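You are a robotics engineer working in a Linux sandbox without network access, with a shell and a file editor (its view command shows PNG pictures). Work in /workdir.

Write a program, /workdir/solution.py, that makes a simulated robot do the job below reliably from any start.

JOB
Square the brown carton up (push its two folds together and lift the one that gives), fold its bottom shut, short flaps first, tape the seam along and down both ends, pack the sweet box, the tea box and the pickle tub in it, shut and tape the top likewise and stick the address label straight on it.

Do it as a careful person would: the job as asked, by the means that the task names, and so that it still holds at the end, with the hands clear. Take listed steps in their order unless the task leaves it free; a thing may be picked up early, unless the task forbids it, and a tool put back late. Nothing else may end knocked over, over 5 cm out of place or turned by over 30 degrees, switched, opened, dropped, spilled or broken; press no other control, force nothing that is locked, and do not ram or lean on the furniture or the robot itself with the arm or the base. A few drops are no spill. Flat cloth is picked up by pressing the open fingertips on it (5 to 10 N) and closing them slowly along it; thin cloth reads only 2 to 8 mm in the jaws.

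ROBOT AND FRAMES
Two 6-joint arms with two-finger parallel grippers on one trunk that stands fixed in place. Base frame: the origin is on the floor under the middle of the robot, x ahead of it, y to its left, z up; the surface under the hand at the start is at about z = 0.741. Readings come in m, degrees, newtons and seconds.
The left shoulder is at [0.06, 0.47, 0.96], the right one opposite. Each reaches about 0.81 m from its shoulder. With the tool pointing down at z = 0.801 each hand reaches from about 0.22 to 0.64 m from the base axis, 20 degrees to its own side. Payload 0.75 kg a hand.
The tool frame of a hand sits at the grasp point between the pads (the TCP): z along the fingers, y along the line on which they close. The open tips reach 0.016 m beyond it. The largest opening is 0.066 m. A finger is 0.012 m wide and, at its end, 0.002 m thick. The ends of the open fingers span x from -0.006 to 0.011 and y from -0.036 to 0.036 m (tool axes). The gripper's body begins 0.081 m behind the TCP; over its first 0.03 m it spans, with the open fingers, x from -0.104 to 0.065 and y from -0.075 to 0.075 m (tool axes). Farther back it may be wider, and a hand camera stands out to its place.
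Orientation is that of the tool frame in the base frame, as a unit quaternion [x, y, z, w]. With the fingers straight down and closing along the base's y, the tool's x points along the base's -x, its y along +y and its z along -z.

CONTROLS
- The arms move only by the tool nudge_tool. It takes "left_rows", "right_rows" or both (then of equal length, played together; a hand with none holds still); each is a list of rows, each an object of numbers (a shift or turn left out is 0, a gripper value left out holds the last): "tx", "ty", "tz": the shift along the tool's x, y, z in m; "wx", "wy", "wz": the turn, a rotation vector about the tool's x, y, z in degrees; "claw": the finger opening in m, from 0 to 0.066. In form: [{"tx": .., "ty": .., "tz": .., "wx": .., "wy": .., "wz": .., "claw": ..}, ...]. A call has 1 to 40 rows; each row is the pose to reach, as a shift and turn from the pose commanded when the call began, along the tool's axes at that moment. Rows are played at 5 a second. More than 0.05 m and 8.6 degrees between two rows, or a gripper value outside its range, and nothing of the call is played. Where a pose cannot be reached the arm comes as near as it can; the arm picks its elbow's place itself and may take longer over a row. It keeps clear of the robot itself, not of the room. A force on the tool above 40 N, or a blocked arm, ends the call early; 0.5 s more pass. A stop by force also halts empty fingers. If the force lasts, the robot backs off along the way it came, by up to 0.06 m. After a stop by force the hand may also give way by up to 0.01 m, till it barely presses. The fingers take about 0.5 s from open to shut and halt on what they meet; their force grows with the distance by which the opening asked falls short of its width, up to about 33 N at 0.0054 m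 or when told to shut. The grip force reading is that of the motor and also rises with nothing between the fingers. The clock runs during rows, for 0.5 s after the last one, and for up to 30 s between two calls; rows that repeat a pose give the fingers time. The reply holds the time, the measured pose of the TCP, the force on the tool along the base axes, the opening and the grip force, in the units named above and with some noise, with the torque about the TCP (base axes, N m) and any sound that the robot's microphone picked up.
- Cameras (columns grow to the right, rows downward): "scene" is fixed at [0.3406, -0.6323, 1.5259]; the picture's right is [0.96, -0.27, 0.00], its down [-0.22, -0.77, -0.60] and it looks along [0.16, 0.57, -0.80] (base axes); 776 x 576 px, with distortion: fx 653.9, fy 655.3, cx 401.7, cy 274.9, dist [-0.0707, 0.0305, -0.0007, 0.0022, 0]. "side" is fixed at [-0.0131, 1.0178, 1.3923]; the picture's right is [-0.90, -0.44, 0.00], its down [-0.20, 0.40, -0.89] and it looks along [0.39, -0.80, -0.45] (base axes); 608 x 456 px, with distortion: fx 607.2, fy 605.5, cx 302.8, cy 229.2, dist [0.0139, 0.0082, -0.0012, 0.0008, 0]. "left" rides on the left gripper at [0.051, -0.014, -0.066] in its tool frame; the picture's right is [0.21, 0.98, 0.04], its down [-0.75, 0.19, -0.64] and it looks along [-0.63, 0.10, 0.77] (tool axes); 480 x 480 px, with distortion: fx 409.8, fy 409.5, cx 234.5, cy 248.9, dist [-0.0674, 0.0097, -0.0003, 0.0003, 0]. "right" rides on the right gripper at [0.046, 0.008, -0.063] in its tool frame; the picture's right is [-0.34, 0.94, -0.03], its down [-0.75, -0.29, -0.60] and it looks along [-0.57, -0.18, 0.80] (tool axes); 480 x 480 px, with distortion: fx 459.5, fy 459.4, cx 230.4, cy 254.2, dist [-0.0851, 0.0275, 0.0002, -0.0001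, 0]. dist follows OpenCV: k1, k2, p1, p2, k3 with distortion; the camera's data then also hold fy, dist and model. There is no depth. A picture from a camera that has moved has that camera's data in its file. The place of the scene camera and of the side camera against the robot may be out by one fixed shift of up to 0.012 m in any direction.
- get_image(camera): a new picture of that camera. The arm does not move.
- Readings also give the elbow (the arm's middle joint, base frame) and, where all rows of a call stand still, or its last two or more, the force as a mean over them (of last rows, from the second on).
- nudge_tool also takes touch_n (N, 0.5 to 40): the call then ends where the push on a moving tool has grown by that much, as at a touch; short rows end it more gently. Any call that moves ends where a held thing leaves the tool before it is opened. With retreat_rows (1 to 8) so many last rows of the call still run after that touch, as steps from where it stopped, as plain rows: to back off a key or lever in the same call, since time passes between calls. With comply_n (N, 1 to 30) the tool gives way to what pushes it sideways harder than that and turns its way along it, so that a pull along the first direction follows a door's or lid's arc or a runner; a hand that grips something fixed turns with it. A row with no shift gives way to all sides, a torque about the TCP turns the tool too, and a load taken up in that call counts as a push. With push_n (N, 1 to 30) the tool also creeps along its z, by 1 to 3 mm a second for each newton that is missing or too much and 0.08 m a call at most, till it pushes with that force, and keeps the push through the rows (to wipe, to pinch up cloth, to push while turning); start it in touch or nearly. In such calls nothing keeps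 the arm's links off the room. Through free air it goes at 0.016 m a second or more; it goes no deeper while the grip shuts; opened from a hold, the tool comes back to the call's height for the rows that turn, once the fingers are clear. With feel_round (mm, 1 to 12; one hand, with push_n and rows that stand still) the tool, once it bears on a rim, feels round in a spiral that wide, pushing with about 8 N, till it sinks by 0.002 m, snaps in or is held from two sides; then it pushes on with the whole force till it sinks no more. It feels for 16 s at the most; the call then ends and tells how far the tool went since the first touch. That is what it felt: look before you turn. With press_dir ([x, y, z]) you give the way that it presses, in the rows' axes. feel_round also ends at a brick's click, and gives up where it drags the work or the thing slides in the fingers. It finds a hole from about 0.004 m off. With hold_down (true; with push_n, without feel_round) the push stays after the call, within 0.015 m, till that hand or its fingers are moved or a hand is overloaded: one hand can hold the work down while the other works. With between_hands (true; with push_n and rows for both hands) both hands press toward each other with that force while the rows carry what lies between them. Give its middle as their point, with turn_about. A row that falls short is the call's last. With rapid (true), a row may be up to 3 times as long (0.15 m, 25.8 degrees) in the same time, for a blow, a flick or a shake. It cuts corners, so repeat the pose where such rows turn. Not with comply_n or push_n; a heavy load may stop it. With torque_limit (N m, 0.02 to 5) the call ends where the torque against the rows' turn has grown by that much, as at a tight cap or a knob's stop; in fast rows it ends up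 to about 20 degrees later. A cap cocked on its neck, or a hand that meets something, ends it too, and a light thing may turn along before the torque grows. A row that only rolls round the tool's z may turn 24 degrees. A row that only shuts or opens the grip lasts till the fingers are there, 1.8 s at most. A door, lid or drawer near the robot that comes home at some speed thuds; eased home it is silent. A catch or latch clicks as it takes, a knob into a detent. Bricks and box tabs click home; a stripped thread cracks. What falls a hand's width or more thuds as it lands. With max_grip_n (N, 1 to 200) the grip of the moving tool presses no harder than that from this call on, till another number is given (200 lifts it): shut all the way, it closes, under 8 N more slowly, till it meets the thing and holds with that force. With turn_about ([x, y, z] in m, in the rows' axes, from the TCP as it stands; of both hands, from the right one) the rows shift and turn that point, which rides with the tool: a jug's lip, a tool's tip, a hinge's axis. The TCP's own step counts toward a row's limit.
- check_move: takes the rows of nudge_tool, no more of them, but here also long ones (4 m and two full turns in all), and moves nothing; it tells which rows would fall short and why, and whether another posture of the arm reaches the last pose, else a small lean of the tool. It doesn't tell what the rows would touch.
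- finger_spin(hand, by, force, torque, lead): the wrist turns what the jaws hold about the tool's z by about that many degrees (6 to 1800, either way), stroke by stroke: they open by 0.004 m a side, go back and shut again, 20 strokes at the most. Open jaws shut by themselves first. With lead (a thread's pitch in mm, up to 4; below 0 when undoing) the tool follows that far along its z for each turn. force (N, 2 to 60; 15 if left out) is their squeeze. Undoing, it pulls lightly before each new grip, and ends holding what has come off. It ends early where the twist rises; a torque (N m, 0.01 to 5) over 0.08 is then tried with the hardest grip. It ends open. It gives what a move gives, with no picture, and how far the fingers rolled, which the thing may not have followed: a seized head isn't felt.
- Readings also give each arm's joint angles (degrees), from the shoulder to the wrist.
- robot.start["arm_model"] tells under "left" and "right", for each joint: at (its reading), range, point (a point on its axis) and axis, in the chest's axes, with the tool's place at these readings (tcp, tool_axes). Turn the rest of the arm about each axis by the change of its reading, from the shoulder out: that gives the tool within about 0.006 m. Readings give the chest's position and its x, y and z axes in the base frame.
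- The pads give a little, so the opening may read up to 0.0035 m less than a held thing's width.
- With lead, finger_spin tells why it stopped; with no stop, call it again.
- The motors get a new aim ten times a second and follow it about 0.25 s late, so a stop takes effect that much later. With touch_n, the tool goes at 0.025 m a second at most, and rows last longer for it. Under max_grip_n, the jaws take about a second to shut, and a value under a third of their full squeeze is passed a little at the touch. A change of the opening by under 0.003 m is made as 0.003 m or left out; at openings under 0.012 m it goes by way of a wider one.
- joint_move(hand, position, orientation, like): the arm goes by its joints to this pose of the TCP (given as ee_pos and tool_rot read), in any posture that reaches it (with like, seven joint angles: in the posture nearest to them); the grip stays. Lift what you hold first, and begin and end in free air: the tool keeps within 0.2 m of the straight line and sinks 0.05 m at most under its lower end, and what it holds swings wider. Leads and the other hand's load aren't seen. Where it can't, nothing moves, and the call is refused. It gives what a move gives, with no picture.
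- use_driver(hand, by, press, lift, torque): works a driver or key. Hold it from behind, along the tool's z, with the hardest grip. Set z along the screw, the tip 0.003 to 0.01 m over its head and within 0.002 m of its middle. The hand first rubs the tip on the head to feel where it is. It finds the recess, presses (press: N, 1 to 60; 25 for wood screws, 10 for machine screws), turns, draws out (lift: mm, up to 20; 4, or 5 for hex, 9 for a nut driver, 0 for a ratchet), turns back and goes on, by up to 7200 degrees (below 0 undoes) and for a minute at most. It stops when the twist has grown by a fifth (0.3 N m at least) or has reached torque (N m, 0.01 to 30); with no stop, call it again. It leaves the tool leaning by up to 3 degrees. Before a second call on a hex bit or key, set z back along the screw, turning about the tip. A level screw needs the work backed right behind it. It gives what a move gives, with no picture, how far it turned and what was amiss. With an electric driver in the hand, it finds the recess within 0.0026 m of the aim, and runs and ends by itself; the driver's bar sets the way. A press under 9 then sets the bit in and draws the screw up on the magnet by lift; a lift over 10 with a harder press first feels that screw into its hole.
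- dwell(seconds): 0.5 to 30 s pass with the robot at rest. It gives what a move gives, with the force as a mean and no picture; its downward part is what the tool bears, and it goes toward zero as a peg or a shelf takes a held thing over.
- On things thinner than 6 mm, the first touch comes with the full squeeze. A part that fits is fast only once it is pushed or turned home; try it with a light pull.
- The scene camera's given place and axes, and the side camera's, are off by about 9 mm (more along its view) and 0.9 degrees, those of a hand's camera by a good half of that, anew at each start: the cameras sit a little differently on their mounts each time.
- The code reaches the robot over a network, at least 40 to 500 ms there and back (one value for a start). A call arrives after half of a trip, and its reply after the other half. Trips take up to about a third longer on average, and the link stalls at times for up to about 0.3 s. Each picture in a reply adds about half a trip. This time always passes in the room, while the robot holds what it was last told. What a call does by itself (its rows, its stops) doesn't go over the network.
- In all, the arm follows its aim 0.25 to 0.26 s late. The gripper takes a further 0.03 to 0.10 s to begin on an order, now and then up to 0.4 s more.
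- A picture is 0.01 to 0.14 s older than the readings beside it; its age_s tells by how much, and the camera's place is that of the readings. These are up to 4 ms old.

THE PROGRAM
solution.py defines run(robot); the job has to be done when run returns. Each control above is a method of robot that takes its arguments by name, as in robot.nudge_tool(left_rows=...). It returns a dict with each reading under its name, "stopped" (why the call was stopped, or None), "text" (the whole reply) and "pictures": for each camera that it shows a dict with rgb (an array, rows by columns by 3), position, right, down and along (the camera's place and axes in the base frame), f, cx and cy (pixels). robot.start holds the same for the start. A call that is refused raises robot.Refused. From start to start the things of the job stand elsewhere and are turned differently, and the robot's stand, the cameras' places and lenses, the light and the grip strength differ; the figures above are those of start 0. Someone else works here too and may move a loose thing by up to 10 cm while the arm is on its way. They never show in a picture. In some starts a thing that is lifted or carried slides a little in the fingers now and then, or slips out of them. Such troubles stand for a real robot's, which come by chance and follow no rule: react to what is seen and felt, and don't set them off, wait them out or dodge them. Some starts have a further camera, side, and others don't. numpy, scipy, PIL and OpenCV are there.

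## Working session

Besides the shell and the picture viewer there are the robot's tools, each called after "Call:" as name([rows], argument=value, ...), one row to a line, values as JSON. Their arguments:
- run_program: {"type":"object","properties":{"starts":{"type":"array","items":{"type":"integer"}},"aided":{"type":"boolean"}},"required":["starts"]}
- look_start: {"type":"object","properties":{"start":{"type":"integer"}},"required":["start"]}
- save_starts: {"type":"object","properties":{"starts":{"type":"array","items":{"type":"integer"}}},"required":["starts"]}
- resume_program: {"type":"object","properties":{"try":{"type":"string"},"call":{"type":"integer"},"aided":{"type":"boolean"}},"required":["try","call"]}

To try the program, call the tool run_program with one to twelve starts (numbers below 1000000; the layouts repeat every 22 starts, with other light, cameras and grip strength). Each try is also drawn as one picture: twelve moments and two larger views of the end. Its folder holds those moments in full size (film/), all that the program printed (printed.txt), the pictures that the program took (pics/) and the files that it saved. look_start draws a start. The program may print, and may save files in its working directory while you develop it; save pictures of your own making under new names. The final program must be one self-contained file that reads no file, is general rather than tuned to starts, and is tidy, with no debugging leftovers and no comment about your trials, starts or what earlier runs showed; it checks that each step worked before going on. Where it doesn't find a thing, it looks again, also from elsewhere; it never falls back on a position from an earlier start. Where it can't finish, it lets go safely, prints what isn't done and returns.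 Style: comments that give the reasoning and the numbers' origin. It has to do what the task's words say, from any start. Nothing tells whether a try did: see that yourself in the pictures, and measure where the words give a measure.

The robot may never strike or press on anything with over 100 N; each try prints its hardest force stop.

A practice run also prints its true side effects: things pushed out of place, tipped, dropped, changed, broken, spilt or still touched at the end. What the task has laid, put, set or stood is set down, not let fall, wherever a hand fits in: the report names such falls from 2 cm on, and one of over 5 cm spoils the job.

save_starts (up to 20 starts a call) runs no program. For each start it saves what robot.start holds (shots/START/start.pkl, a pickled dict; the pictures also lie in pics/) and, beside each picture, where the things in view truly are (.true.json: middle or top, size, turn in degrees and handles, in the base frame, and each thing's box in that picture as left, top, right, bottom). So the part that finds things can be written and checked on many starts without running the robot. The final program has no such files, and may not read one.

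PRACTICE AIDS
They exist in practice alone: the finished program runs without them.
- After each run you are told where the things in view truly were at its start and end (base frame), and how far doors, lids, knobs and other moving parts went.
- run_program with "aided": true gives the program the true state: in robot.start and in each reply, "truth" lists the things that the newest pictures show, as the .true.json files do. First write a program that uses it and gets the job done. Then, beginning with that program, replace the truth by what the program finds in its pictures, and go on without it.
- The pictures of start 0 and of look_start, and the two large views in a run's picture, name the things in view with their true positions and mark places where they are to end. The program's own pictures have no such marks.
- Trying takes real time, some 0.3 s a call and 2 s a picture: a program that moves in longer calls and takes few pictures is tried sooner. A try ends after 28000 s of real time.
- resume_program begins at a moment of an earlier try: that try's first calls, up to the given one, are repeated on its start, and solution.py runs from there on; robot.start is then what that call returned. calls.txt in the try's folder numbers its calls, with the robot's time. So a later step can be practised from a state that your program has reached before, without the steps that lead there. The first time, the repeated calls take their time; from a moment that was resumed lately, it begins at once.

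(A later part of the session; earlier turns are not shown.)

```bash
cd /workdir && cat src/h_job.py
```

```text
# ======================================================================== the job

class Job:
    def __init__(self, robot):
        self.body = Body(robot)
        self.bench = Bench(self.body)
        self.plan = Plan(self.bench)
        self.left, self.right = self.body.arms
        self.gun_shift = Pose()         # how far the robot has moved the tape gun from where it lay
        self.folding = True             # whether the upper short flaps may have been bent
        self.tacked = False             # whether tape holds the upper flaps down
        self.aside = 0.                 # how far beside the seam the gun is aimed
        self.label_manner = None        # how the hand has taken the label

    def steps(self):
        """What is to be done, in order."""
        sweets, tea, tub = self.bench.goods
        return [('finding the things', self.bench.survey), ('planning where to work', self.prepare), ('making room', self.clear),
                ('opening the carton', self.open_carton), ('squaring it up', self.square), ('setting it in place', self.set_in_place),
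                ('shutting the bottom', self.shut), ('taping the bottom', self.tape),
                ('turning the carton over', self.turn_over), ('spreading its top flaps', self.splay),
                ('packing the sweet box', lambda: self.pack(sweets, 1)), ('packing the tea box', lambda: self.pack(tea, -1)),
                ('packing the pickle tub', lambda: self.pack(tub, 0)), ('setting it in place', self.set_in_place),
                ('shutting the top', self.shut), ('taping the top', self.tape), ('sticking the label on', self.stick_label)]

    def work(self):
        undone = [name for name, _ in itertools.dropwhile(lambda step: self.accomplish(*step), self.steps())]
        if self.bench.gun.pose and not self.accomplish('tidying up', self.tidy_up):
            undone.append('tidying up')
        print('Not done: ' + ', '.join(undone) if undone else 'The carton is packed, taped and labelled.')

    def accomplish(self, name, step):
        """Whether the step gets done. If it fails, for whatever reason, it is begun anew from the state that it has left."""
        for attempt in range(4):
            try:
                if attempt and self.bench.carton:
                    self.look_again()
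                step()
                return True
            except Exception as trouble:
                print(f'Trouble with {name}: {trouble}')
                self.let_go()
        return False

    def let_go(self):
        """Draw both hands out of the work, put back what they carry and park them."""
        arms = sorted(self.body.arms, key=lambda arm: bool(arm.holding))
        for arm in arms[::-1]:
            if not arm.idle:
                self.withdraw(arm)
        for arm in arms:
            with suppress(Failed):
                if arm.holding and arm.holding.home:
                    self.put_back(arm)
                self.body.park(arm)

    def look_again(self):
        """Find the carton in whatever shape it may have by now."""
        bench, arms, carton = self.bench, self.body.arms, self.bench.carton
        if not carton.stands:
            if bench.watch(arms, .03, corners=(2, 40)).corner < GIVEN:
                bench.carton.corner = FLAT.corner
        elif self.tacked:
            bench.watch(arms, .03)
        else:
            short = np.arange(4, 85, 16) if self.folding else ()
            flaps = {key: [min(carton.flaps[key], DOWN - SPRING), *angles]
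                     for key, angles in zip(carton.upper_flaps[::-1], [np.arange(-44, 53, 16)] * 2 + [short] * 2)}
            bench.watch(arms, .03, corners=(90, 90) if carton.upper == TOP else (12, 96), flaps=flaps)

    def prepare(self):
        self.persist(self.bench.gun, self.right, self.ready_gun)
        self.plan.make()

    def approach(self, thing, move):
        """Go to the second pose of the move that `move()` gives for the thing's place. Gives the move's poses.

        Someone may move the thing while the hand is on its way, so it looks from both poses.
        """
        bench, body, stayed = self.bench, self.body, False
        for _ in range(5):
            before, arm = thing.pose, getattr(self, move().hand)
            way, = body.begin(move())
            sure = bench.confirm(thing, bench.sight.picture(arm)) or stayed
            if sure and norm(thing.pose.p - before.p) < .012:
                way = [thing.pose @ before.inv() @ pose for pose in way]
                body.move(arm, way[1], step=.018)
                if sure := stayed or bench.lies_still(thing, bench.sight.picture(arm)):
                    return way
                body.move(arm, way[0])
            if not sure:
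                bench.seek(thing, arm)
            stayed = not sure and norm(thing.pose.p - before.p) < .012
        raise Failed(f'the {thing.name} is not where it seems to be')

    def grasp(self, arm, thing, hold, width, **options):
        """Go the last of the way to the hold and shut the jaws, which should then stand that wide."""
        body = self.body
        body.settle(arm)
        with suppress(Stopped):
            body.move(arm, hold, step=.012)
        if norm(arm.pose.p - hold.p) > .009:
            raise Missed(f'the fingers came down on the {thing.name}')
        body.settle(arm)
        if abs(body.grip(arm, 0., **options) - width) > .2 * width:
            raise Missed(f'the jaws missed the {thing.name}')
        arm.carry(thing)

    def set_down(self, arm, low):
        """Lower what the hand holds till it bears at the hand's pose `low`, and let go."""
        body = self.body
        body.move(arm, lifted(low, .012), step=.014)
        body.settle(arm)
        with suppress(Stopped):
            body.move(arm, lifted(low, -.002), step=.005)
        if arm.pose.p[2] > low.p[2] + .015:
            raise Failed(f'the {arm.holding.name} has caught on something')
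        arm.carry(False)
        body.grip(arm, min(arm.width + .02, OPEN), max_grip_n=200)

    def put_back(self, arm):
        thing = arm.holding
        pose, (over, low, *away) = thing.home
        self.body.begin(Move(arm.hand, arm.width, [(0, [over, low])], touches=['table'], least=-.01))
        self.set_down(arm, low)
        self.bench.enter(thing, pose)
        self.body.move(arm, away)
        thing.home, arm.idle = None, True

    def withdraw(self, arm):
        """Draw the hand back and up as far as the arm can. Unless it carries something, it opens a little first."""
        arm.idle = True
        with suppress(Failed):
            self.body.move(arm, arm.pose)
            if not arm.holding:
                self.body.grip(arm, min(arm.width + .025, OPEN), max_grip_n=200)
        for back, up in ((.03, 0), (.015, .05)):
            with suppress(Failed):
                self.body.move(arm, lifted(arm.aim.back(back), up), step=.012)

    def regain(self, thing, arm, trouble):
        """The hand has missed the thing or lost it. It backs off and looks for it."""
        print(f'{trouble}; trying again')
        self.withdraw(arm)
        self.bench.seek(thing, arm)

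    def persist(self, thing, arm, action):
        for _ in range(3):
            try:
                return action()
            except Missed as trouble:
                self.regain(thing, arm, trouble)
        return action()

    # -------------------------------------------------------------------- the goods

    def take(self, good, arm, dip):
        body = self.body
        above, over, hold = self.approach(good, lambda: taking(good, good.pose, arm.hand, dip, LEANS))
        self.grasp(arm, good, hold, good.size[1], max_grip_n=GENTLE)
        good.size[:2] *= (arm.width + .001) / good.size[1]
        good.home = good.pose, (over, hold, over, above)
        arm.carry(good, good.boxes(good_hold(good, dip).inv()))
        del body.things[good.name]
        body.move(arm, [over, above])

    def put_aside(self, good, arm, suits):
        """Move the good to a free spot that suits; False if this arm cannot."""
        bench, body = self.bench, self.body
        others = body.solids(without=['table', good.name])
        room = np.minimum(np.minimum(self.plan.keep_out.distance(bench.places + .03 * UP), others.distance(bench.places)), .085)
        places = bench.places[np.argsort(.05 * np.linalg.norm(bench.places - good.pose.p, axis=1) - room)]
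        spots = [placed(p, azimuth(p - shoulder('left')) + turn) for p in places for turn in (0, 35, -35, 70)]
        spots = [spot for spot in spots if others.distance(skin_of(good.boxes(spot))).min() > .028
                 and (bench.table.inv() @ skin_of(good.boxes(spot)))[:, 0].min() > .01]
        for dip in filter(lambda dip: self.body.can(taking(good, good.pose, arm.hand, dip, LEANS)), TAKING_DIPS):
            for spot in filter(lambda spot: suits(good, spot) and self.body.can(taking(good, spot, arm.hand, dip)), spots):
                try:
                    self.take(good, arm, dip)
                    (above, over, low), = body.begin(taking(good, spot, arm.hand, dip))
                    body.move(arm, over)
                    self.set_down(arm, low)
                    bench.enter(good, spot)
                    body.move(arm, [over, above])
                    arm.idle = True
                except Missed as trouble:
                    self.regain(good, arm, trouble)
                return True
        return False

    def clear(self):
        """Put the goods where they are out of the way and the left hand can take them for packing."""
        def ready(good, pose):
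            return self.plan.keep_out.distance(skin_of(good.boxes(pose))).min() > (.012 if pose is good.pose else .02) and all(
                self.body.can(taking(good, pose, 'left', dip), CARD) for dip in (78, 66))

        def in_reach(good, pose):
            return self.body.can(taking(good, pose, 'left', TAKING_DIPS[1]))

        for _ in range(10):
            waiting = [good for good in self.bench.goods if not ready(good, good.pose)]
            if not (any(self.put_aside(good, self.left, ready) for good in waiting)
                    or any(self.put_aside(good, self.right, in_reach) for good in waiting if not in_reach(good, good.pose))):
                return

    def pack(self, good, place):
        self.persist(good, self.left, lambda: self.put_in(good, place))

    def put_in(self, good, place):
        body, bench, arm, lid = self.body, self.bench, self.left, self.bench.carton.lid
        if bench.carton.covers(good.pose.p):
            return
        dip = body.choose(packing(lid, good, place), alone=True)[2]
        self.take(good, arm, dip)
        (high, over, low), _ = body.begin(packing(lid, good, place, [dip]))
        body.move(arm, over, step=.018)
        self.set_down(arm, low)
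        good.pose = low @ good_hold(good, dip).inv()
        body.move(arm, [low.back(.025), over, high], step=.015)
        if not bench.packed(good):
            raise Missed(f'the {good.name} is not to be seen in the carton')

    # -------------------------------------------------------------------- squaring up

    def drag(self):
        body, bench, flat = self.body, self.bench, self.bench.carton
        ways = {arm: body.begin(dragging(flat, self.plan.flat, arm.hand))[0] for arm in body.arms}
        body.move_both({arm: [way[1], arm.pressing(way[1], -10 * UP)] for arm, way in ways.items()}, step=.012)
        body.move_both({arm: [arm.pressing(b, 3 * unit(b.p - a.p + 1e-6) - 10 * UP) for a, b in zip(way[1:-2], way[2:-1])]
                        for arm, way in ways.items()}, step=.012)
        body.move_both({arm: way[-2:] for arm, way in ways.items()})
        bench.enter_carton(flat.at(sliding(flat, self.plan.flat)[-1]))
        bench.watch([self.right], .03, corners=(2, 40) if flat.corner > GIVEN else None)

    def squeeze(self, higher):
        """Push the folds together and lift the right one.

        It gives only if the push passes between the two layers; 4 mm above or below, it clamps them
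        shut. So the right hand first feels for the table, and takes its height from there.
        """
        body, left, right, flat = self.body, self.left, self.right, self.bench.carton
        along = flat.pose.R[:, 0]
        (_, before, *arc), tip = body.begin(popping(flat))
        (_, stop), = body.begin(stopping(flat))
        ground = lifted(before, self.bench.height - min((before @ corner)[2] for corner in (FRONT_TIP, REAR_TIP)))
        body.move_both({left: [lifted(stop, .008)], right: [lifted(ground, .008)]})
        body.settle(left, right)
        body.move_both({left: [left.pressing(stop, -10 * UP)], right: [right.pressing(ground, -8 * UP)]}, step=.008)
        higher += np.clip(right.pose.p[2] - ground.p[2], -.004, .005)
        body.move(right, lifted(before, higher))
        pushes = [push * unit(flat.edge(0) - pose @ tip) for pose, (_, push) in zip(arc, GIVING)]
        with suppress(Stopped):
            body.creep(right, lifted(arc[0], higher).shifted(-.01 * along), 4)
            body.move_both({right: [right.pressing(lifted(pose, higher), push, tip) for pose, push in zip(arc, pushes)],
                            left: [left.pressing(stop, -.6 * level(push) - 10 * UP) for push in pushes]}, step=.007)
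        body.move_both({right: [right.pose, right.pose.shifted(.05 * along - .02 * UP)], left: [left.pose] * 2}, step=.01)
        body.move_both({right: [right.aim.shifted(.02 * along + .06 * UP)], left: [left.aim.shifted(.06 * UP - .015 * along)]})
        left.idle = right.idle = True

    def open_carton(self):
        """Drag the carton to where it can be squeezed, and squeeze it till it gives. If it slides off meanwhile, it is dragged back."""
        def handy(flat):
            return self.body.can(raising(flat, self.plan.bend)) if flat.corner > GIVEN else lies_at(flat, self.plan.flat)

        for higher in (0, .002, -.002, .004, 0):
            for _ in range(2):
                if not handy(self.bench.carton):
                    self.drag()
            if self.bench.carton.corner > GIVEN:
                return
            self.squeeze(higher)
            self.look_again()
        raise Failed('the carton does not give')

    def grip_flap(self, arm):
        if self.body.grip(arm, 0.) < .0015:
            raise Failed('the flap is not in the jaws')

    def square(self):
        """Stand the tube up, bend it past square since the creases spring back, and fold in a short flap that keeps it square."""
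        body, bench, right, spot = self.body, self.bench, self.right, self.plan.bend
        if not bench.carton.stands:
            self.open_carton()
        corner = bench.carton.corner if bench.carton.stands else OPENED
        if corner > SQUARISH and bench.carton.flaps[LEFT, BOTTOM] > CREASED:
            return
        way, hold = body.begin(raising(bench.carton, spot, corner))
        body.move(right, way[1:3])
        self.grip_flap(right)
        body.move(right, way[3:8], rest=3)
< truncated lines 293-412 >
...     body.settle(left)
        body.grip(left, 0.)
        body.move(left, way[2:-1], step=.01)
        body.grip(left, .024)
        body.move(left, way[-1])
        self.note_flaps(DOWN, DOWN, wrung(rest))
        return wrung(rest)

    def shut_long(self, lid, rests):
        body, left, right = self.body, self.left, self.right
        rest = min(rests[2], 35)
        way, = body.begin(far_long(lid, rest), .015)
        hold = way[-1]
        self.fold(left, way[1:], [closing_force(lid, EY, f, out, max(rests[2], 20)) for f, out in long_fold(rest)], right.aim, 1)
        body.move(left, left.pressing(hold, -14 * UP))
        if not right.idle:
            body.move(right, [right.pose, right.pose.back(.12)])
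        lid, rests = self.watch_flaps([right], DOWN, DOWN, DOWN, [rests[3]])
        _, y, z = lid.inv() @ left.pose @ FRONT_TIP
        if not .01 < y < .04 or abs(z) > .012:
            raise Failed('the left hand does not hold the far long flap down')

        way, = body.begin(near_long(lid, rests[3]))
        self.fold(right, way[1:], [closing_force(lid, -EY, f, out, rests[3]) for f, out in long_fold(rests[3])], hold, 14)
        body.move(right, right.pressing(way[-1], -14 * UP))

        # The left hand, tilted so that its free finger clears the near flap's edge, opens across the seam and holds both flaps.
        toward = np.sign(hold.R[:, 1] @ lid.R[:, 1])
        stages = [(0, 5), (0, 10)] + [(w, 10) for w in np.linspace(.012, .048, 6)] + [(.048, 10), (.048, 5), (.048, 0), (.048, 0)]
        rows = []
        for k, (opening, tilt) in enumerate(stages):
            tip = FRONT_TIP + EY * toward * opening / 2
            pose = with_tip(hold @ FRONT_TIP, rot(lid.R[:, 0], -tilt) @ hold.R, tip)
            rows.append(left.pressing(pose, -14 * UP, tip) if k < 9 else left.pressing(pose, -22 * UP, FRONT_TIP))
        try:
            body.play({left: rows}, {left: [opening for opening, _ in stages]})
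        except Stopped:
            body.move(left, rows[-1], claw=.048, rest=3)
        body.move(right, [right.pose, right.pose.back(.08)])
        lid, _ = self.watch_flaps([right], DOWN, DOWN, DOWN, DOWN)
        tips = np.array([lid.inv() @ left.pose @ (FRONT_TIP + EY * side * left.width / 2) for side in (-1, 1)])
        if tips[:, 1].min() > -.004 or tips[:, 1].max() < .004 or np.abs(tips[:, 2]).max() > .012:
            raise Failed('the left hand does not hold both long flaps down')

    # -------------------------------------------------------------------- taping

    def shift_gun(self, change):
        """Slide the gun to a pose that is given in its own axes."""
        body, gun, right = self.body, self.bench.gun, self.right
        way, = body.begin(shifting_gun(gun.pose, gun.pose @ change))
        self.grasp(right, gun, way[1], HANDLE)
        body.move(right, way[2:-1], step=.008, turn=4)
        right.carry(False)
        body.grip(right, .048)
        self.bench.enter(gun, gun.pose @ change)
        self.gun_shift = self.gun_shift @ change
        body.move(right, way[-1])
        self.bench.seek(gun, right)

    def ready_gun(self):
        """Where the wrist cannot turn to the handle's heading, or the trunk is in the way, the gun is first turned a little."""
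        gun, others = self.bench.gun, self.body.solids(without=['table', 'tape gun'])
        changes = sorted(itertools.product((0, .02, -.02, .04), (0, .02, -.02, .04, -.04), range(-50, 51, 5)), key=lambda c: norm(c * np.array([600, 600, 1])))

        def handy(pose, play):
            return all(self.body.can(taking_gun(pose @ placed((0, 0, 0), turn))) for turn in np.arange(-play, play + 1, 2))

        def suits(change):
            points = skin_of(gun.boxes(gun.pose @ change))
            return others.distance(points).min() > .01 and handy(gun.pose @ change, 6)

        for _ in range(3):
            if handy(gun.pose, 2):
                return
            self.bench.seek(gun, self.right)
            for change in filter(suits, (placed((x, y, 0), turn) for x, y, turn in changes)):
                if self.body.can(shifting_gun(gun.pose, gun.pose @ change)):
                    self.shift_gun(change)
                    break

    def take_gun(self):
        body, gun, right = self.body, self.bench.gun, self.right
        self.ready_gun()
        above, before, hold, over = self.approach(gun, lambda: taking_gun(gun.pose))
        self.grasp(right, gun, hold, HANDLE)
        gun.home = gun.home or (gun.pose, (over, hold, before, above))
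        right.carry(gun, gun.boxes(GUN_HOLD.inv()), (4., GUN_HOLD.inv() @ [.02, 0, .029]))
        del body.things[gun.name]
        body.move(right, over, step=.015)

    def tidy_up(self):
        """The gun goes back as near to where it lay as the hand can bring it."""
        def restore():
            changes = (Pose().toward(self.gun_shift.inv(), share) for share in np.linspace(1, .2, 9))
            for change in itertools.islice((c for c in changes if self.body.can(shifting_gun(gun.pose, gun.pose @ c))), 1):
                self.shift_gun(change)

        gun = self.bench.gun
        if norm(self.gun_shift.p) > .025 or self.gun_shift.angle_to(Pose()) > 18:
            self.bench.seek(gun, self.right)
            self.persist(gun, self.right, restore)
        for arm in self.body.arms:
            self.body.park(arm)

    def roll(self, *stations, step=.007):
        """Each station is the roller's x and z over the seam, the gun's slope, and the push along x and z. Gives where the roller is."""
        right, lid, roller = self.right, self.bench.carton.lid @ Pose(self.aside * EY), GUN_HOLD.inv() @ ROLLER
        self.body.move(right, [right.pressing(rolling(lid, x, z, slope), lid.R @ [fx, 0, fz], roller) for x, z, slope, fx, fz in stations], step=step, turn=4)
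        at = lid.inv() @ right.pose @ roller
        if norm(at[::2] - stations[-1][:2]) > .03 + .0015 * norm(stations[-1][3:]):
            raise Failed('the tape gun has caught on something')
        return at

    def begin_strip(self, far):
        """Up the far wall and along a third of the seam.

        The tape takes hold under about 10 N. Unrolling it takes about 4 N and, on bare card, is heard as a rip.
        """
        body, roll = self.body, self.roll
        roll((WALL + .012, -TAIL - .004, far, 0, 0))
        body.settle(self.right)
        # The roller rises as it comes in: rolled back over its own start, the tape would snap.
        roll((WALL, -TAIL, far, -11, 1), step=.005)
        roll((WALL, -.03, far, -11, 2), (WALL, -.008, far, -11, 3), step=.01)
        # The roller has to be clear of the edge before it goes on, or it would push the carton along.
        over = ROOF + .007
        over += max(ROOF + .003 - roll((WALL, .002, far, -5, 4), (WALL - .002, over, 90, -2, 4))[2], 0)
        body.heard = ''
        roll((WALL - .002, over, 90, -2, 4), (END - .008, over, 85, -4, 2), (END - .016, ROOF, 85, -4, -7), (.04, ROOF, 85, -4, -8))
        roll((.04, ROOF, 85, 0, -10))
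        if not (self.tacked or body.heard.endswith('rip')):
            raise Failed('the tape does not run along the seam')

    def end_strip(self, near):
        """On along the seam and down the near wall; there the gun is tilted so that its blade cuts."""
        body, roll = self.body, self.roll
        roll((.03, ROOF, 85, -4, -8), (-.07, ROOF, 60, -4, -8), (.008 - END, ROOF, 38, -4, -8))
        # Again the roller has to be clear of the edge, but only just: drawn far out, the tape tears.
        over, flat = WALL + .002, near - 5
        over += np.clip(roll((-WALL, ROOF, 30, -4, -1), (-over, .006, flat, -3, -1))[0] + WALL + .003, -.004, .02)
        deep = roll((-over, .006, flat, -3, -1), (-over, -.003, flat, 0, -4), (-WALL, -.006, flat, 10, -3), (-WALL, -.016, flat, 10, -1), step=.005)[0] + WALL
        # The push turns the gun in the jaws. Then the roller seems to be in the wall, and it is lower than it seems.
        low = np.clip(deep, .003, .014) - TAIL
        roll((-WALL, low, near, 10, -1), step=.008)
        body.heard = ''
        for higher, slope in ((0, 46), (0, 54), (.002, 60), (.009, 54), (.011, 64), (.016, 70)):
            roll((-WALL, low + higher, slope, 10, -1))
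            if body.heard.endswith('snap'):
                roll((-WALL - .03, low + higher, slope, 0, 0), (-WALL - .045, -.02, 50, 0, 0), step=.012)
                return
        raise Failed('the tape is not cut')

    def lift_off(self, arm, distance=.07):
        self.body.move(arm, [arm.pose, arm.pose.back(distance)], step=.015)
        arm.idle = True

    def steady(self):
        (_, hold), = self.body.begin(steadying(self.bench.carton.lid), .015)
        self.body.move(self.left, [hold, self.left.pressing(hold, -18 * UP)], step=.01)

    def lay_strip(self):
        """Fetch the gun, run it over the seam and put it back; False if the strip was broken off.

        Each strip starts from a fresh grip, as the gun creeps in the jaws.
        """
        body, left, right, lid, whole = self.body, self.left, self.right, self.bench.carton.lid, False
        self.take_gun()
        if left.idle:
            if not self.tacked:
                raise Failed('the flaps are no longer held down')
            self.steady()
        try:
            _, far, near = body.begin(taping(lid, self.bench.gun), .02, alone=True)
            self.begin_strip(far)
            if not self.tacked:
                # That much tape holds the flaps. The left hand makes way and holds the carton from the side.
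                self.tacked = True
                self.lift_off(left)
                self.steady()
            self.end_strip(near)
            whole = True
        except Failed as trouble:
            if not right.holding:
                raise
            print(trouble)
            outward = lid.R[:, 0] * np.sign((lid.inv() @ right.pose @ GUN_HOLD.inv() @ ROLLER)[0])
            with suppress(OutOfReach, Stopped):
                body.move(right, [right.pose, right.pose.shifted(.025 * outward + .01 * UP)], step=.01)
                body.move(right, lifted(right.aim, .04), step=.01)
        if self.tacked:
            self.lift_off(left)
            body.park(left)
        self.put_back(right)
        return whole

    def tape(self):
        """If the strip is not seen to be whole, another one is laid over it, a little to one side."""
        bench, strips = self.bench, 0
        if self.left.idle and not self.tacked:
            self.shut()
        for self.aside in (0, -.006, .006, 0):
            strips += self.persist(bench.gun, self.right, self.lay_strip)
            bench.watch([arm for arm in self.body.arms if arm.idle])
            if self.tacked and bench.taped():
                return
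            if strips == 3:
                print('Three strips have been laid, yet the pictures do not show tape everywhere.')
                return
        raise Failed('the tape does not cover the seam and both ends')

    # -------------------------------------------------------------------- turning over

    def turn_over(self):
        body, bench, goal = self.body, self.bench, standing(self.plan.fill, upper=TOP)
        if bench.carton.upper == TOP:
            return
        plans = {arm: body.begin(turning(bench.carton, goal, arm.hand)) for arm in body.arms}
        body.move_both({arm: [way[1].shifted(-.006 * inward[0])] for arm, (way, inward) in plans.items()})
        body.settle(*body.arms)
        squeezing = {arm: [arm.pressing(pose, 10 * n) for pose, n in zip(way[1:], inward)] for arm, (way, inward) in plans.items()}
        body.move_both({arm: way[:1] for arm, way in squeezing.items()}, step=.004)
        body.move_both({arm: way[1:-1] for arm, way in squeezing.items()}, step=.012)
        body.move_both({arm: way[-1:] for arm, way in squeezing.items()}, step=.005)
        body.move_both({arm: [arm.pose, way[-1]] for arm, (way, _) in plans.items()}, step=.008)
        self.folding = self.tacked = False
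        bench.enter_carton(goal)
        bench.watch(body.arms)

    def splay(self):
        """Bend both long flaps outward, each against the other, so that the gripper fits in."""
        body, lid = self.body, self.bench.carton.lid
        for _ in range(3):
            ways = {arm: body.begin(splaying(lid, arm.hand))[0] for arm in body.arms}
            body.move_both({arm: way[1:2] for arm, way in ways.items()})
            body.move_both({arm: [arm.pressing(pose, folding_force(lid, EY * SIDE[arm.hand], min(f, 0), .058)) for pose, f in zip(way[1:], SPLAY)]
                            for arm, way in ways.items()}, step=.008)
            body.move_both({arm: [arm.pose, lifted(arm.pose, .09)] for arm in body.arms}, step=.012)
            lid, rests = self.watch_flaps(body.arms, 0, 0, [-45, 0], [-45, 0])
            if max(rests[2:]) < -25:
                return
        raise Failed('the long flaps do not stay spread')

    # -------------------------------------------------------------------- the label

    def press_label(self, x):
        (_, press), = self.body.begin(pressing_lid(self.bench.carton.lid, 'right', x, LABEL_SIDE, .03, (75, 68, 60, 52, 44)), .015)
        self.body.move(self.right, [press, self.right.pressing(press, -10 * UP)], step=.008, rest=2)

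    def take_label(self):
        body, left, label = self.body, self.left, self.bench.label
        self.bench.seek(label, left)
        (_, pinch, peeled), *manner = body.begin(taking_label(label, self.bench.carton.lid, body.can), .02)
        body.settle(left)
        body.move(left, pinch, step=.008)
        body.settle(left)
        body.grip(left, 0.)
        self.label_manner = manner
        left.carry(label, [Box(pinch.inv() @ label.pose, (-.057, .057), (-.038, .038), label.size[2] + np.array([-.03, .005]))])
        body.move(left, peeled, step=.006)
        body.move(left, lifted(peeled, .04), step=.012)

    def lay_label(self):
        """The right hand holds the label's far end down while the left draws its lower finger off the glue."""
        body, left, lid = self.body, self.left, self.bench.carton.lid
        (_, *way, off, away), = body.begin(laying_label(lid, *self.label_manner), .015)
        body.settle(left)
        body.move(left, way, step=.006)
        left.carry(False)
        self.press_label(.03)
        body.move(left, lifted(way[-1], .006), claw=.012, rest=3)
        body.move(left, off, step=.005)
        body.move(left, away, step=.012)
        body.park(left)
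        self.lift_off(self.right, .03)

    def stick_label(self):
        if not self.label_manner:
            self.take_label()
        if self.left.holding:
            self.lay_label()
        for x in (0, -.033):
            self.press_label(x)
            self.lift_off(self.right, .03)
        if not self.bench.labelled():
            self.label_manner = None
            raise Failed('the label is not to be seen on the lid')


def run(robot):
    Job(robot).work()
```

```bash
cd /workdir && sed -n 290,416p src/h_job.py
```

```text
        body.move(right, way[1:3])
        self.grip_flap(right)
        body.move(right, way[3:8], rest=3)
        body.move(right, way[8], step=.008)
        bench.enter_carton(bent(spot, corner))
        if corner < SQUARISH and not any(self.bend(hold) for _ in range(3)):
            raise Failed('the tube does not stay open')
        if not any(self.crease() for _ in range(3)):
            raise Failed('the first short flap does not stay in')
        body.grip(right, .03)
        body.move(right, lifted(right.aim.back(.03), .012))
        bench.watch(body.arms, corners=(80, 96), flaps={(LEFT, BOTTOM): (50, 34, 18)})

    def bend(self, hold):
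        body, bench, left, right, spot = self.body, self.bench, self.left, self.right, self.plan.bend
        first = bench.enter_carton(bent(spot, bench.carton.corner))
        body.move(right, first.flap(BACK, BOTTOM) @ hold, step=.012)
        _, manner = body.begin(bending(spot, first.corner))
        for corners, gap in ((np.linspace(first.corner, OVERBENT, 12), 0), (np.linspace(150, 75, 6), .025)):
            tubes = [bent(spot, corner) for corner in corners]
            body.move_both({left: [pushing_wall(tube, *manner, gap) for tube in tubes],
                            right: [tube.flap(BACK, BOTTOM) @ hold for tube in tubes]}, step=.015)
        body.move(left, left.aim.back(.04))
        # The tube has turned in the jaws, so they let it settle on the table and take it anew.
        tube = bench.enter_carton(bent(lifted(spot, -.006), 84))
        body.move(right, lifted(tube.flap(BACK, BOTTOM) @ hold, -.003))
        body.grip(right, .024)
        tube = bench.watch([left], .03, corners=(12, 92))
        body.move(right, tube.flap(BACK, BOTTOM) @ hold, step=.008)
        self.grip_flap(right)
        return tube.corner > SQUARISH

    def crease(self):
        body, bench, left, right, tube = self.body, self.bench, self.left, self.right, self.bench.carton
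        square, hold = tube.at(tube.wall(BACK) @ Carton(Pose(), 90.).wall(BACK).inv(), 90.), right.aim
        lid = placed(square.lid.p, azimuth(square.pose.R[:, 0]))
        way, = body.begin(creasing(lid))
        body.settle(left)
        self.fold(left, way[1:], [.8 * folding_force(lid, -EX, f, .058) for f in FOLD], hold, 0)
        body.move_both({left: [way[-1].shifted(lid.R @ [-.07, 0, .07])], right: [hold]})
        bench.enter_carton(square)
        return bench.watch([left], corners=(80, 96), flaps={(LEFT, BOTTOM): (50, 34, 18, 0)}).flaps[LEFT, BOTTOM] > CREASED

    def set_in_place(self):
        body, bench, carton = self.body, self.bench, self.bench.carton
        if carton.upper == BOTTOM:
            goal, arm, walls, lift = standing(self.plan.bottom, carton.corner), self.right, (FRONT, BACK), .014
        else:
            goal, arm, walls, lift = standing(self.plan.top, upper=TOP), self.left, (LEFT,), 0
        way, = body.begin(carrying(carton, goal, arm.hand, walls, lift))
        body.move(arm, way[1], step=.015)
        self.grip_flap(arm)
        body.move(arm, way[2:5], step=.015, turn=6)
        body.grip(arm, .03)
        body.move(arm, way[5])
        bench.enter_carton(carton.at(goal.pose))

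    # -------------------------------------------------------------------- shutting

    def note_flaps(self, *angles):
        """Note the angles of the upper flaps: near and far short, far and near long."""
        carton = self.bench.carton
        carton.flaps.update(zip(carton.upper_flaps, angles))
        self.bench.enter_carton(carton)

    def watch_flaps(self, arms, *angles):
        """Look at the standing carton. Gives its lid and the angles of its upper flaps.

        Each angle is given as a number where it is known, and else as a list of those that are likely.
        """
        self.note_flaps(*(np.ravel(angle)[0] for angle in angles))
        keys = self.bench.carton.upper_flaps
        unsure = {key: angle for key, angle in zip(keys, angles) if np.ndim(angle)}
        carton = self.bench.watch(arms, corners=(80, 96) if unsure and self.bench.carton.upper == BOTTOM else (90, 90), flaps=unsure)
        return carton.lid, [carton.flaps[key] for key in keys]

    def fold(self, arm, way, forces, hold, down, tip=TIP):
        """One hand folds a flap while the other, at `hold`, presses the carton down and takes up the sideways push."""
        other = self.body.other(arm)
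        self.body.move_both({arm: [arm.pressing(pose, force, tip) for pose, force in zip(way, forces)],
                             other: [other.pressing(hold, -down * UP - .75 * level(force)) for force in forces]}, step=.008)

    def sink(self, arm, height):
        """Press springy flaps harder or less hard, till the hand stands at that height."""
        for _ in range(4):
            if abs(arm.pose.p[2] - height) > .004:
                self.body.move(arm, lifted(arm.aim, np.clip(height - arm.pose.p[2], -.01, .01)), step=.005, rest=2)

    def shut(self):
        """Short flaps first. The flaps spring back, so one hand always holds down what has been folded.

        If the hands have had to let go, the far long flap may still lean in so far that it keeps the short ones down.
        """
        near, *others = (self.bench.carton.flaps[key] for key in self.bench.carton.upper_flaps)
        lid, rests = self.watch_flaps(self.body.arms, [near, near - 15, near + 15], *([angle] for angle in others))
        self.folding = True
        if rests[2] < 35:
            self.shut_short(lid, rests)
            lid, rests = self.watch_flaps([self.left], DOWN, DOWN, [rests[2]], [rests[3]])
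            rests[2] = self.wring(lid, rests[2])
        self.shut_long(lid, rests)

    def shut_short(self, lid, rests):
        body, left, right = self.body, self.left, self.right
        far, near = body.begin(far_short(lid))[0], body.begin(near_short(lid))[0]
        stop = far[1].shifted(lid.R @ [.002, 0, -.036])
        body.move(right, [far[1].shifted(.012 * lid.R[:, 0]), stop.shifted(.006 * lid.R[:, 0])], step=.015)
        body.settle(left, right)
        self.fold(left, near[1:], [closing_force(lid, -EX, f, .052, rests[0]) for f in FOLD], stop, 0)
        body.move_both({left: [left.pressing(near[-1], -14 * UP)] * 2, right: [p.shifted(.006 * lid.R[:, 0]) for p in (stop, far[1])]}, step=.012)
        self.fold(right, far[1:-1], [closing_force(lid, EX, f, .065, rests[1]) for f in FOLD[:-1]], near[-1], 14, outer_tip(stop.R, lid.R[:, 0]))
        body.move(right, [right.pressing(lifted(far[-1], .003), -5 * UP), right.pressing(far[-1], -8 * UP)], step=.005)
        # A centimetre deep: any higher and the long flap jams on the short ones, much deeper and it meets the hand.
        self.sink(right, far[-1].p[2] - .008)
        body.move_both({left: [lifted(near[-1], .015), near[-1].shifted(lid.R @ [-.09, 0, .03])],
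                        right: [right.pressing(right.aim, -5 * UP)] * 2})
        self.sink(right, far[-1].p[2] - .01)

    def wring(self, lid, rest):
        body, left = self.body, self.left
        way, = body.begin(wringing(lid, rest), .015)
        body.move(left, way[1], step=.015)
        body.settle(left)
        body.grip(left, 0.)
        body.move(left, way[2:-1], step=.01)
        body.grip(left, .024)
        body.move(left, way[-1])
```

```bash
cd /workdir && cat src/e_find.py
```

```text
# ======================================================================== finding the things

TABLE = .741                    # the table's height as the task gives it, until it has been measured
FLAT = Carton(Pose(UP * BOARD))
FLAT_TOP = FLAT.boxes(without=[FRONT, RIGHT, *itertools.product((FRONT, RIGHT), (BOTTOM, TOP))])

# How far the robot's readings are expected to be out, in the order of Arm.errors, and the scene camera's.
ARM_DOUBT = np.concatenate([np.radians([.6, .6, .6, 3, 3, 3]), [.003] * 3, np.radians([.5] * 3), [.005] * 3, np.radians([.4] * 3)])
SCENE_DOUBT = np.concatenate([[.01] * 3, np.radians([1] * 3)])
# Swerve, dip and roll of the views that calibrate an arm. They differ widely, so that each joint's error shows.
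SURVEY = ((-25, 60, 40), (30, 42, 100), (0, 80, 160), (-45, 38, 200), (30, 50, 260), (-30, 60, 330))


def flat_top(x):
    """The upper layer of the flat carton; x is its place and turn, then its height and two tilts."""
    x = np.concatenate([x, [TABLE, 0, 0][len(x) - 3:]])
    pose = Pose((x[0], x[1], x[3]), rot(UP, x[2]) @ from_vec(np.radians([x[4], x[5], 0])))
    return [b.moved(pose) for b in FLAT_TOP]


def flat_in_view(view, guess, counts):
    """Where the flat carton seems to lie to a camera that is not calibrated, and its edges there; or None."""
    spans = (.032, .032, 8)
    x = [*scan([view], flat_top, around(guess, spans, counts), spans), TABLE]
    x = search([view], flat_top, x, (.012, .012, 2, .024), 9)[0]
    x, share, edges = polish([view], flat_top, [*x, 0, 0], (.03, .03, 6, .03, 6, 6), reaches=(12, 8, 5, 3, 2))
    return (x[:3], edges[0]) if share > .45 else None


def calibrate(body, views, guess):
    """Fit the errors of both arms and of the cameras, so that all views show the same flat carton.

    Gives the carton's place and the views that agree with it, or None if too few do.
    """
    sightings = [s for view in views if view.arm and (s := flat_in_view(view, guess, (3, 3, 2)))]
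    if len(sightings) < 6:
        return None
    needed = .7 * len(sightings)
    first = np.append(np.median([x for x, _ in sightings], axis=0), TABLE)
    # From afar a crease passes for an edge, so the scene camera searches less than a flap's length round.
    sightings += [s for view in views if not view.arm and (s := flat_in_view(view, first[:3], (1, 1, 1)))]
    doubt = np.concatenate([ARM_DOUBT, ARM_DOUBT, SCENE_DOUBT, [.1, .1, 20, .01]])
    edges = [e for _, e in sightings]

    def shape(z):
        body.left.errors, body.right.errors, body.scene_errors, change = np.split(z * doubt, [18, 36, 42])
        for view in views:
            view.place()
        return flat_top(first + change)

    def misses(z):
        plates = shape(z)
        return np.concatenate([e.misses(plates) for e in edges] + [1.5 * z])

    z = np.zeros(len(doubt))
    for scale, reach in ((20, 0), (3, 0), (1, 6), (1, 3), (.7, 2)):
        z = np.clip(least_squares(misses, z, loss='soft_l1', f_scale=scale, max_nfev=6).x, -4, 4)
        if reach:
            plates = shape(z)
            edges = [Edges(view, plates, reach).match() for view in views]
    good = [e.view for e in edges if e.share(plates) > .45 and (e.view.arm or np.abs(z[36:42]).max() < 3.5)]
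    counts = [sum(view.arm is arm for view in good) for arm in body.arms]
    return (first + (z * doubt)[42:], good) if min(counts) >= 3 and sum(counts) > needed else None


class Bench:
    """What is known of the table and of the things on it."""

    def __init__(self, body):
        self.body, self.sight, self.height, self.carton = body, Sight(body), TABLE, None
        # The usual sizes; the true ones are measured.
        self.goods = [Packet('sweet box', 'pink', (.1, .055, .036)), Packet('tea box', 'green', (.081, .05, .04)),
                      Tub('pickle tub', 'yellow', (.056, .056, .043))]
        self.label = Label('address label', 'white', (.114, .076, .075))
        self.gun = Gun('tape gun', 'red', (.07, .06, .055))

    def enter(self, thing, pose):
        thing.pose = pose
        self.body.things[thing.name] = thing.boxes()

    def enter_carton(self, carton):
        self.carton = carton
        self.body.things['carton'] = carton.boxes()
        return carton

    def patches(self, thing, views, bar):
        """(view, outline, middle, area) of the patches that may belong to the thing."""
        top = self.height + thing.size[2]
        taken = self.body.solids(without=[name for name in self.body.things if name == thing.name or name not in ('leaflet', 'counter', 'tape gun')])
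        return [(view, *patch) for view in views for patch in self.sight.patches(view, thing.colour, bar, top)
                if .15 < patch[2] / thing.area < 4.5 and taken.distance(np.array([[*patch[1], top]]))[0] > .005]

    def fit(self, thing, patches, guess, doubt):
        """The pose near the guess (x, y, yaw) that explains the patches there, on how many whole outlines it rests, and a score."""
        def corners(x):
            return placed((x[0], x[1], self.height), x[2]) @ thing.corners(x[3:])

        radius = np.linalg.norm(thing.corners(thing.size)[:, :2], axis=1).max() + .01
        near = [patch for patch in patches if norm(patch[2] - guess[:2]) < radius]
        sightings = [(view, np.concatenate([patch[1] for patch in group])) for view, group in itertools.groupby(near, lambda patch: patch[0])]
        blinds = [b for name, boxes in self.body.things.items() if name not in (thing.name, 'table', 'counter') for b in boxes]
        while sightings:
            x, misses, seen = fit_outline(sightings, corners, thing.faint, [*guess, *thing.size], [*doubt, *[thing.size_doubt] * 3], blinds)
            if misses.max() < thing.roughness:
                return placed((x[0], x[1], self.height), x[2]), seen.sum(), seen @ (thing.roughness - misses + .0005)
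            del sightings[misses.argmax()]
        return None, 0., 0.

    def spot(self, thing, views, bar=0):
        """Find the thing anywhere in the views and note its place; False if they do not show it well."""
        patches = self.patches(thing, views, bar)

        def support(middle):
            return sum(max([min(area / thing.area, 1) for v, _, m, area in patches if v is view and norm(m - middle) < .04] + [0])
                       for view in views)

        fits, tried = [], []
        for middle in sorted((patch[2] for patch in patches), key=support, reverse=True):
            if len(tried) < 4 and all(norm(middle - m) > .04 for m in tried):
                tried.append(middle)
                fits += [self.fit(thing, patches, [*middle, yaw], (.1, .1, 200)) for yaw in np.arange(-60, min(thing.period - 60, 90), 60)]
        fits = [(score, pose) for pose, seen, score in fits if seen > .7]
        if fits:
            pose = max(fits, key=lambda fit: fit[0])[1]
            self.enter(thing, placed(pose.p, wrap(azimuth(pose.R[:, 0]), thing.period)))
        return bool(fits) or not bar and self.spot(thing, views, 1)

    def confirm(self, thing, view):
        """Whether a close view shows the thing about where it is thought to be. Its place is refined by that."""
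        for bar in (0, 1):
            pose, seen, _ = self.fit(thing, self.patches(thing, [view], bar), [*thing.pose.p[:2], azimuth(thing.pose.R[:, 0])], (.01, .01, 5))
            if seen > .05:
                self.enter(thing, pose)
                return True
        return False

    def lies_still(self, thing, view):
        """Whether a view from too near to show its outline has the thing's colour where its top should be."""
        return self.sight.share(view, thing.colour, thing.pose @ thing.top()) > .55

    def seek(self, thing, arm, views=()):
        """Look for the thing where it was last, then from higher up and all over the table."""
        if views and self.spot(thing, views):
            return
        views = []
        looks = [(arm, thing.pose @ thing.middle, *way) for way in ((.33, 0, 65), (.42, 25, 55))] if thing.pose else []
        for hand in (arm, self.body.other(arm)):
            looks += [(hand, np.array([x, y * SIDE[hand.hand], self.height]), .45, swerve, 60)
                      for x, y, swerve in ((.42, .2, -20), (.55, .1, 20), (.35, .05, 0), (.5, .4, 0), (.4, .6, 0))]
        for look in looks:
            with suppress(NoRoom):
                views = [self.sight.look(*look), *views[:1]]
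                if self.spot(thing, views + self.sight.overview()):
                    return
        raise Failed(f'the {thing.name} is nowhere to be seen')

    def track(self, views, shift=.015, corners=None, flaps=None):
        """Fit the carton's place to the views; also its corner, within (least, most), and some flaps, each near one of its given angles."""
        last, flaps = self.carton, flaps or {}
        unsure = [4 + list(last.flaps).index(key) for key in flaps]
        sure = [k for k in range(12) if k not in unsure]

        def carton_at(x):
            carton = last.at(last.pose, x[3])
            carton.pose = carton.pose.shifted(level(last.middle - carton.middle)).turned(UP, x[2], last.middle).shifted([x[0], x[1], x[4]])
            carton.flaps.update(zip(flaps, x[5:]))
            return carton

        def shape(x):
            return carton_at(x).boxes()

        def ranked(seeds, spans, count, only):
            return [x for x, _ in sorted((search(views, shape, x, spans, count, only=only) for x in seeds), key=lambda found: -found[1])]

        def refined(x, only):
            x = ranked([x], .35 * spans, 7, only)[0]
            for k, angles in enumerate(flaps.values()):
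                swing = np.eye(len(x))[5 + k]
                found = [search(views, shape, x + swing * (angle - angles[0]), 9 * swing, 11, only=[unsure[k]]) for angle in angles]
                # A flap that is seen edge on gives no evidence, so the first angle holds unless another is clearly better.
                x = max(found, key=lambda fit: fit[1] + 8 * (fit is found[0]))[0]
            return polish(views, shape, x, [*spans[:4], .002] + [5] * len(flaps), reaches=(5, 3, 2))[:2]

        low, high = corners or (last.corner, last.corner)
        x = np.array([0, 0, 0, (low + high) / 2, 0, *(angles[0] for angles in flaps.values())])
        spans = np.array([.016, .016, 7, min(8, (high - low) / 2), 0] + [0] * len(flaps))
        n = int(np.ceil(shift / .016))
        seeds = around(x, spans, [n, n, min(n, 3), int((high - low) / 16.1) + 1] + [1] * (len(x) - 4))
        x, share = max((refined(x, only) for only in [None] + [sure] * bool(flaps) for x in ranked(seeds, spans, 7, only)[:3]), key=lambda fit: fit[1])
        self.share = share
        return self.enter_carton(carton_at(x)) if share > .33 else None

    def watch(self, arms, shift=.015, corners=None, flaps=None):
        """Find the carton with the scene camera and those of the given arms; failing that, from other sides and farther round."""
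        for distance, swerve, dip in ((.36, 0, 55), (.42, 30, 50), (.5, -20, 60)):
            views = []
            for arm in arms:
                with suppress(NoRoom):
                    views.append(self.sight.look(arm, self.carton.middle + .02 * UP, distance, swerve, dip))
            if self.track(views + self.sight.overview(), shift, corners, flaps):
                return self.carton
            shift = min(4 * shift, .11)
        raise Failed('the carton is not to be seen as it should be')

    def taped(self):
        """Whether no bare spot is to be seen along the seam or down its ends. Tape is yellower than the card beside it, or shines."""
        lid, views = self.carton.lid, []
        for arm, end, swerve in ((self.body.left, -1, 15), (self.body.right, 1, -55)):
            with suppress(NoRoom):
                views.append(self.sight.look(arm, lid @ [end * .08, 0, -.01], .3, swerve, 42))
        faces = [(UP, block(np.linspace(-.09, .09, 13), (0,), (BOARD / 2 + .001,)))]
        faces += [(end * EX, block((end * (END + .001),), (0,), (-.013, -.02, -.027, -.034))) for end in (-1, 1)]
        for normal, spots in faces:
            rows, seen = [lid @ (spots + EY * y) for y in (0, -.05, .05)], [np.full(len(spots), np.nan)]
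            for view in views:
                if unit(view.pose.p - rows[0].mean(0)) @ lid.R @ normal > .2:
                    on, *beside = (np.where(view.sees(row)[:, None], view.tones_at(view.pixels(row)), np.nan) for row in rows)
                    seen += [np.fmax(*((on - card)[:, 1:].sum(1) for card in beside)), np.fmin(*((on - card)[:, 0] for card in beside)) / 2]
            self.contrast = getattr(self, 'contrast', []) + [seen[1:]]
            # Bare card varies by up to 0.05; tape gives 0.6, and still 0.15 where it begins to shine.
            if (np.fmax.reduce(seen) < .09).any():
                return False
        return True

    def packed(self, good):
        view = self.sight.look(self.body.left, good.pose @ good.middle, .3, 0, 84)
        return any(self.carton.covers(patch[2]) for bar in (0, 1) for patch in self.patches(good, [view], bar))

    def labelled(self):
        """Whether white is seen where the label should lie, clear of the tape, which may shine."""
        points = self.carton.lid @ block(np.linspace(-.04, .04, 9), LABEL_SIDE + np.linspace(0, .025, 4), (BOARD / 2,))
        return self.sight.share(self.sight.look(self.body.right, points.mean(0), .3, 0, 65), self.label.colour, points) > .4

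    def find_flat(self):
        """A first, rough sight of the flat carton."""
        middle = np.array([.43, -.16, TABLE])
        for arm, distance in ((None, 0), (self.body.right, .55), (self.body.left, .55), (self.body.right, .45)):
            with suppress(NoRoom):
                view = self.sight.look(arm, middle - .06 * EY, distance, 0, 70) if arm else self.sight.picture()
                if sighting := flat_in_view(view, [*middle[:2], -90], (6, 7, 5)):
                    return sighting[0]
        raise Failed('the carton is nowhere to be seen')

    def survey(self):
        """Look at the flat carton from many sides, calibrate the robot on it, and find everything else."""
        body, sight = self.body, self.sight
        # Until the things are known, the hands keep above the low ones and before the leaflet.
        body.things = {'table': [Box(Pose(), (.15, 1.2), (-1, 1), (.6, .84))], 'leaflet': [Box(Pose(), (.5, 1.2), (-1, .1), (.6, 1.02))]}
        for attempt in range(3):
            overviews, guess, views = [sight.picture()], self.find_flat(), []
            middle = placed((*guess[:2], TABLE), guess[2]) @ [WIDTH / 2, 0, 0]
            body.things['leaflet'] = [Box(Pose(), (middle[0] + .17, 1.2), (-1, .1), (.6, 1.02))]
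            for arm, targets in ((body.left, [(.42, .3, TABLE)]), (body.right, [middle - .33 * EY])):
                with suppress(NoRoom):
                    overviews += [sight.look(arm, np.array(target), .5, 0, 75) for target in targets]
            for arm in (body.right, body.left):
                overviews.append(sight.picture())
                for swerve, dip, roll in SURVEY[::1 if arm.q[5] > 0 else -1]:
                    with suppress(NoRoom):
                        views.append(sight.look(arm, middle, .38 + .03 * attempt, swerve, dip, roll))
                with suppress(NoRoom):
                    overviews.append(sight.look(arm, middle + [.03, .3 * SIDE[arm.hand], 0], .48, 0, 62))
            views += [view for view in overviews if not view.arm] + [sight.picture()]
            if calibrated := calibrate(body, views, guess):
                return self.find_things(*calibrated, overviews)
        raise Failed('the pictures of the flat carton do not agree')

    def find_things(self, x, good, overviews):
        body, sight = self.body, self.sight
        for arm in body.arms:
            arm.take_stock()
        views = list(dict.fromkeys(good + [view for view in overviews if any(view.arm is other.arm for other in good)]))
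        for view in views:
            view.place()
        self.height = x[3]
        self.enter_carton(Carton(placed((x[0], x[1], x[3] + BOARD), x[2])))
        self.find_furniture(views, x)
        sight.learn_colours(views, np.concatenate([b.pose @ (block((-.6, 0, .6), (-.6, 0, .6), (1,)) * b.half) for b in flat_top(x)]),
                            self.table @ block(np.arange(.02, .45, .013), np.arange(-.5, -.02, .03), (0,)))
        self.seek(self.gun, body.right, views)
        for thing in (self.label, *self.goods):
            self.seek(thing, body.left, views)
        self.find_room(views)

    def find_room(self, views):
        """Note the places where goods can wait: on the table, and on the counter beside it where that is seen to be bare."""
        cell, shape, views = .01, (50, 42), [view for view in views if view.arm]
        for target, roll in (((.22, .12, 0), 180), ((.1, .25, 0), 110), ((.28, .28, 0), 250)):
            with suppress(NoRoom):
                views.append(self.sight.look(self.body.left, self.table @ target, .45, 0, 75, roll))
        corner = self.table @ Pose((0, .025, 0))
        grid = corner @ (block(*map(range, shape), (0,)) * cell)
        seen, bare = np.zeros((2, *shape), np.uint8)
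        for view in views:
            light = np.where(view.sees(grid, margin=0), view.tones_at(view.pixels(grid))[:, 0], 0).reshape(shape).astype(np.float32)
            least, most = (limit(light, np.ones((3, 3))) for limit in (cv2.erode, cv2.dilate))
            seen |= least > 0
            bare |= (least > 4.1) & (most - least < .15)
        clutter = cv2.connectedComponentsWithStats(seen & ~bare)[2][1:, :4] * cell
        self.body.things['counter'] = [Box(corner, (x, x + deep), (y, y + wide), (0, .05)) for y, x, wide, deep in clutter]
        self.places = np.concatenate([self.table @ block(np.arange(.05, .4, .025), np.arange(-.5, -.05, .025), (0,)),
                                      grid[cv2.erode(bare, np.ones((13, 13)), borderValue=0).ravel() > 0][::5]])

    def find_furniture(self, views, flat):
        """The table's near and left edges, and the leaflet that stands behind the carton."""
        def find(shape, guess, counts, looks):
            spans = (.03, .03, 5, 0)
            x = scan(views, shape, around([*guess, self.height], spans, (*counts, 1)), spans, looks)
            return polish(views, shape, x, spans, looks)[0]

        x = find(table_top, (.26, .37, 0), (5, 7, 3), warm)
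        self.table = placed((x[0], x[1], self.height), x[2])
        self.body.things['table'] = [Box(Pose(), (.1, 1.3), (-1.2, 1), (.6, self.height))]
        # Things lie on the counter to the left, too.
        self.body.things['counter'] = [Box(self.table, (0, .7), (-.01, .5), (0, .055))]
        x = find(leaflet_sheet, (flat[0] + .25, flat[1] - .09, 0), (5, 8, 5), pale)
        foot = placed((x[0], x[1], self.height), x[2])
        self.body.things['leaflet'] = [Box(foot @ Pose(R=rot(EY, -62)), (0, .3), (-.212, .212), (-.16, .002))]
```

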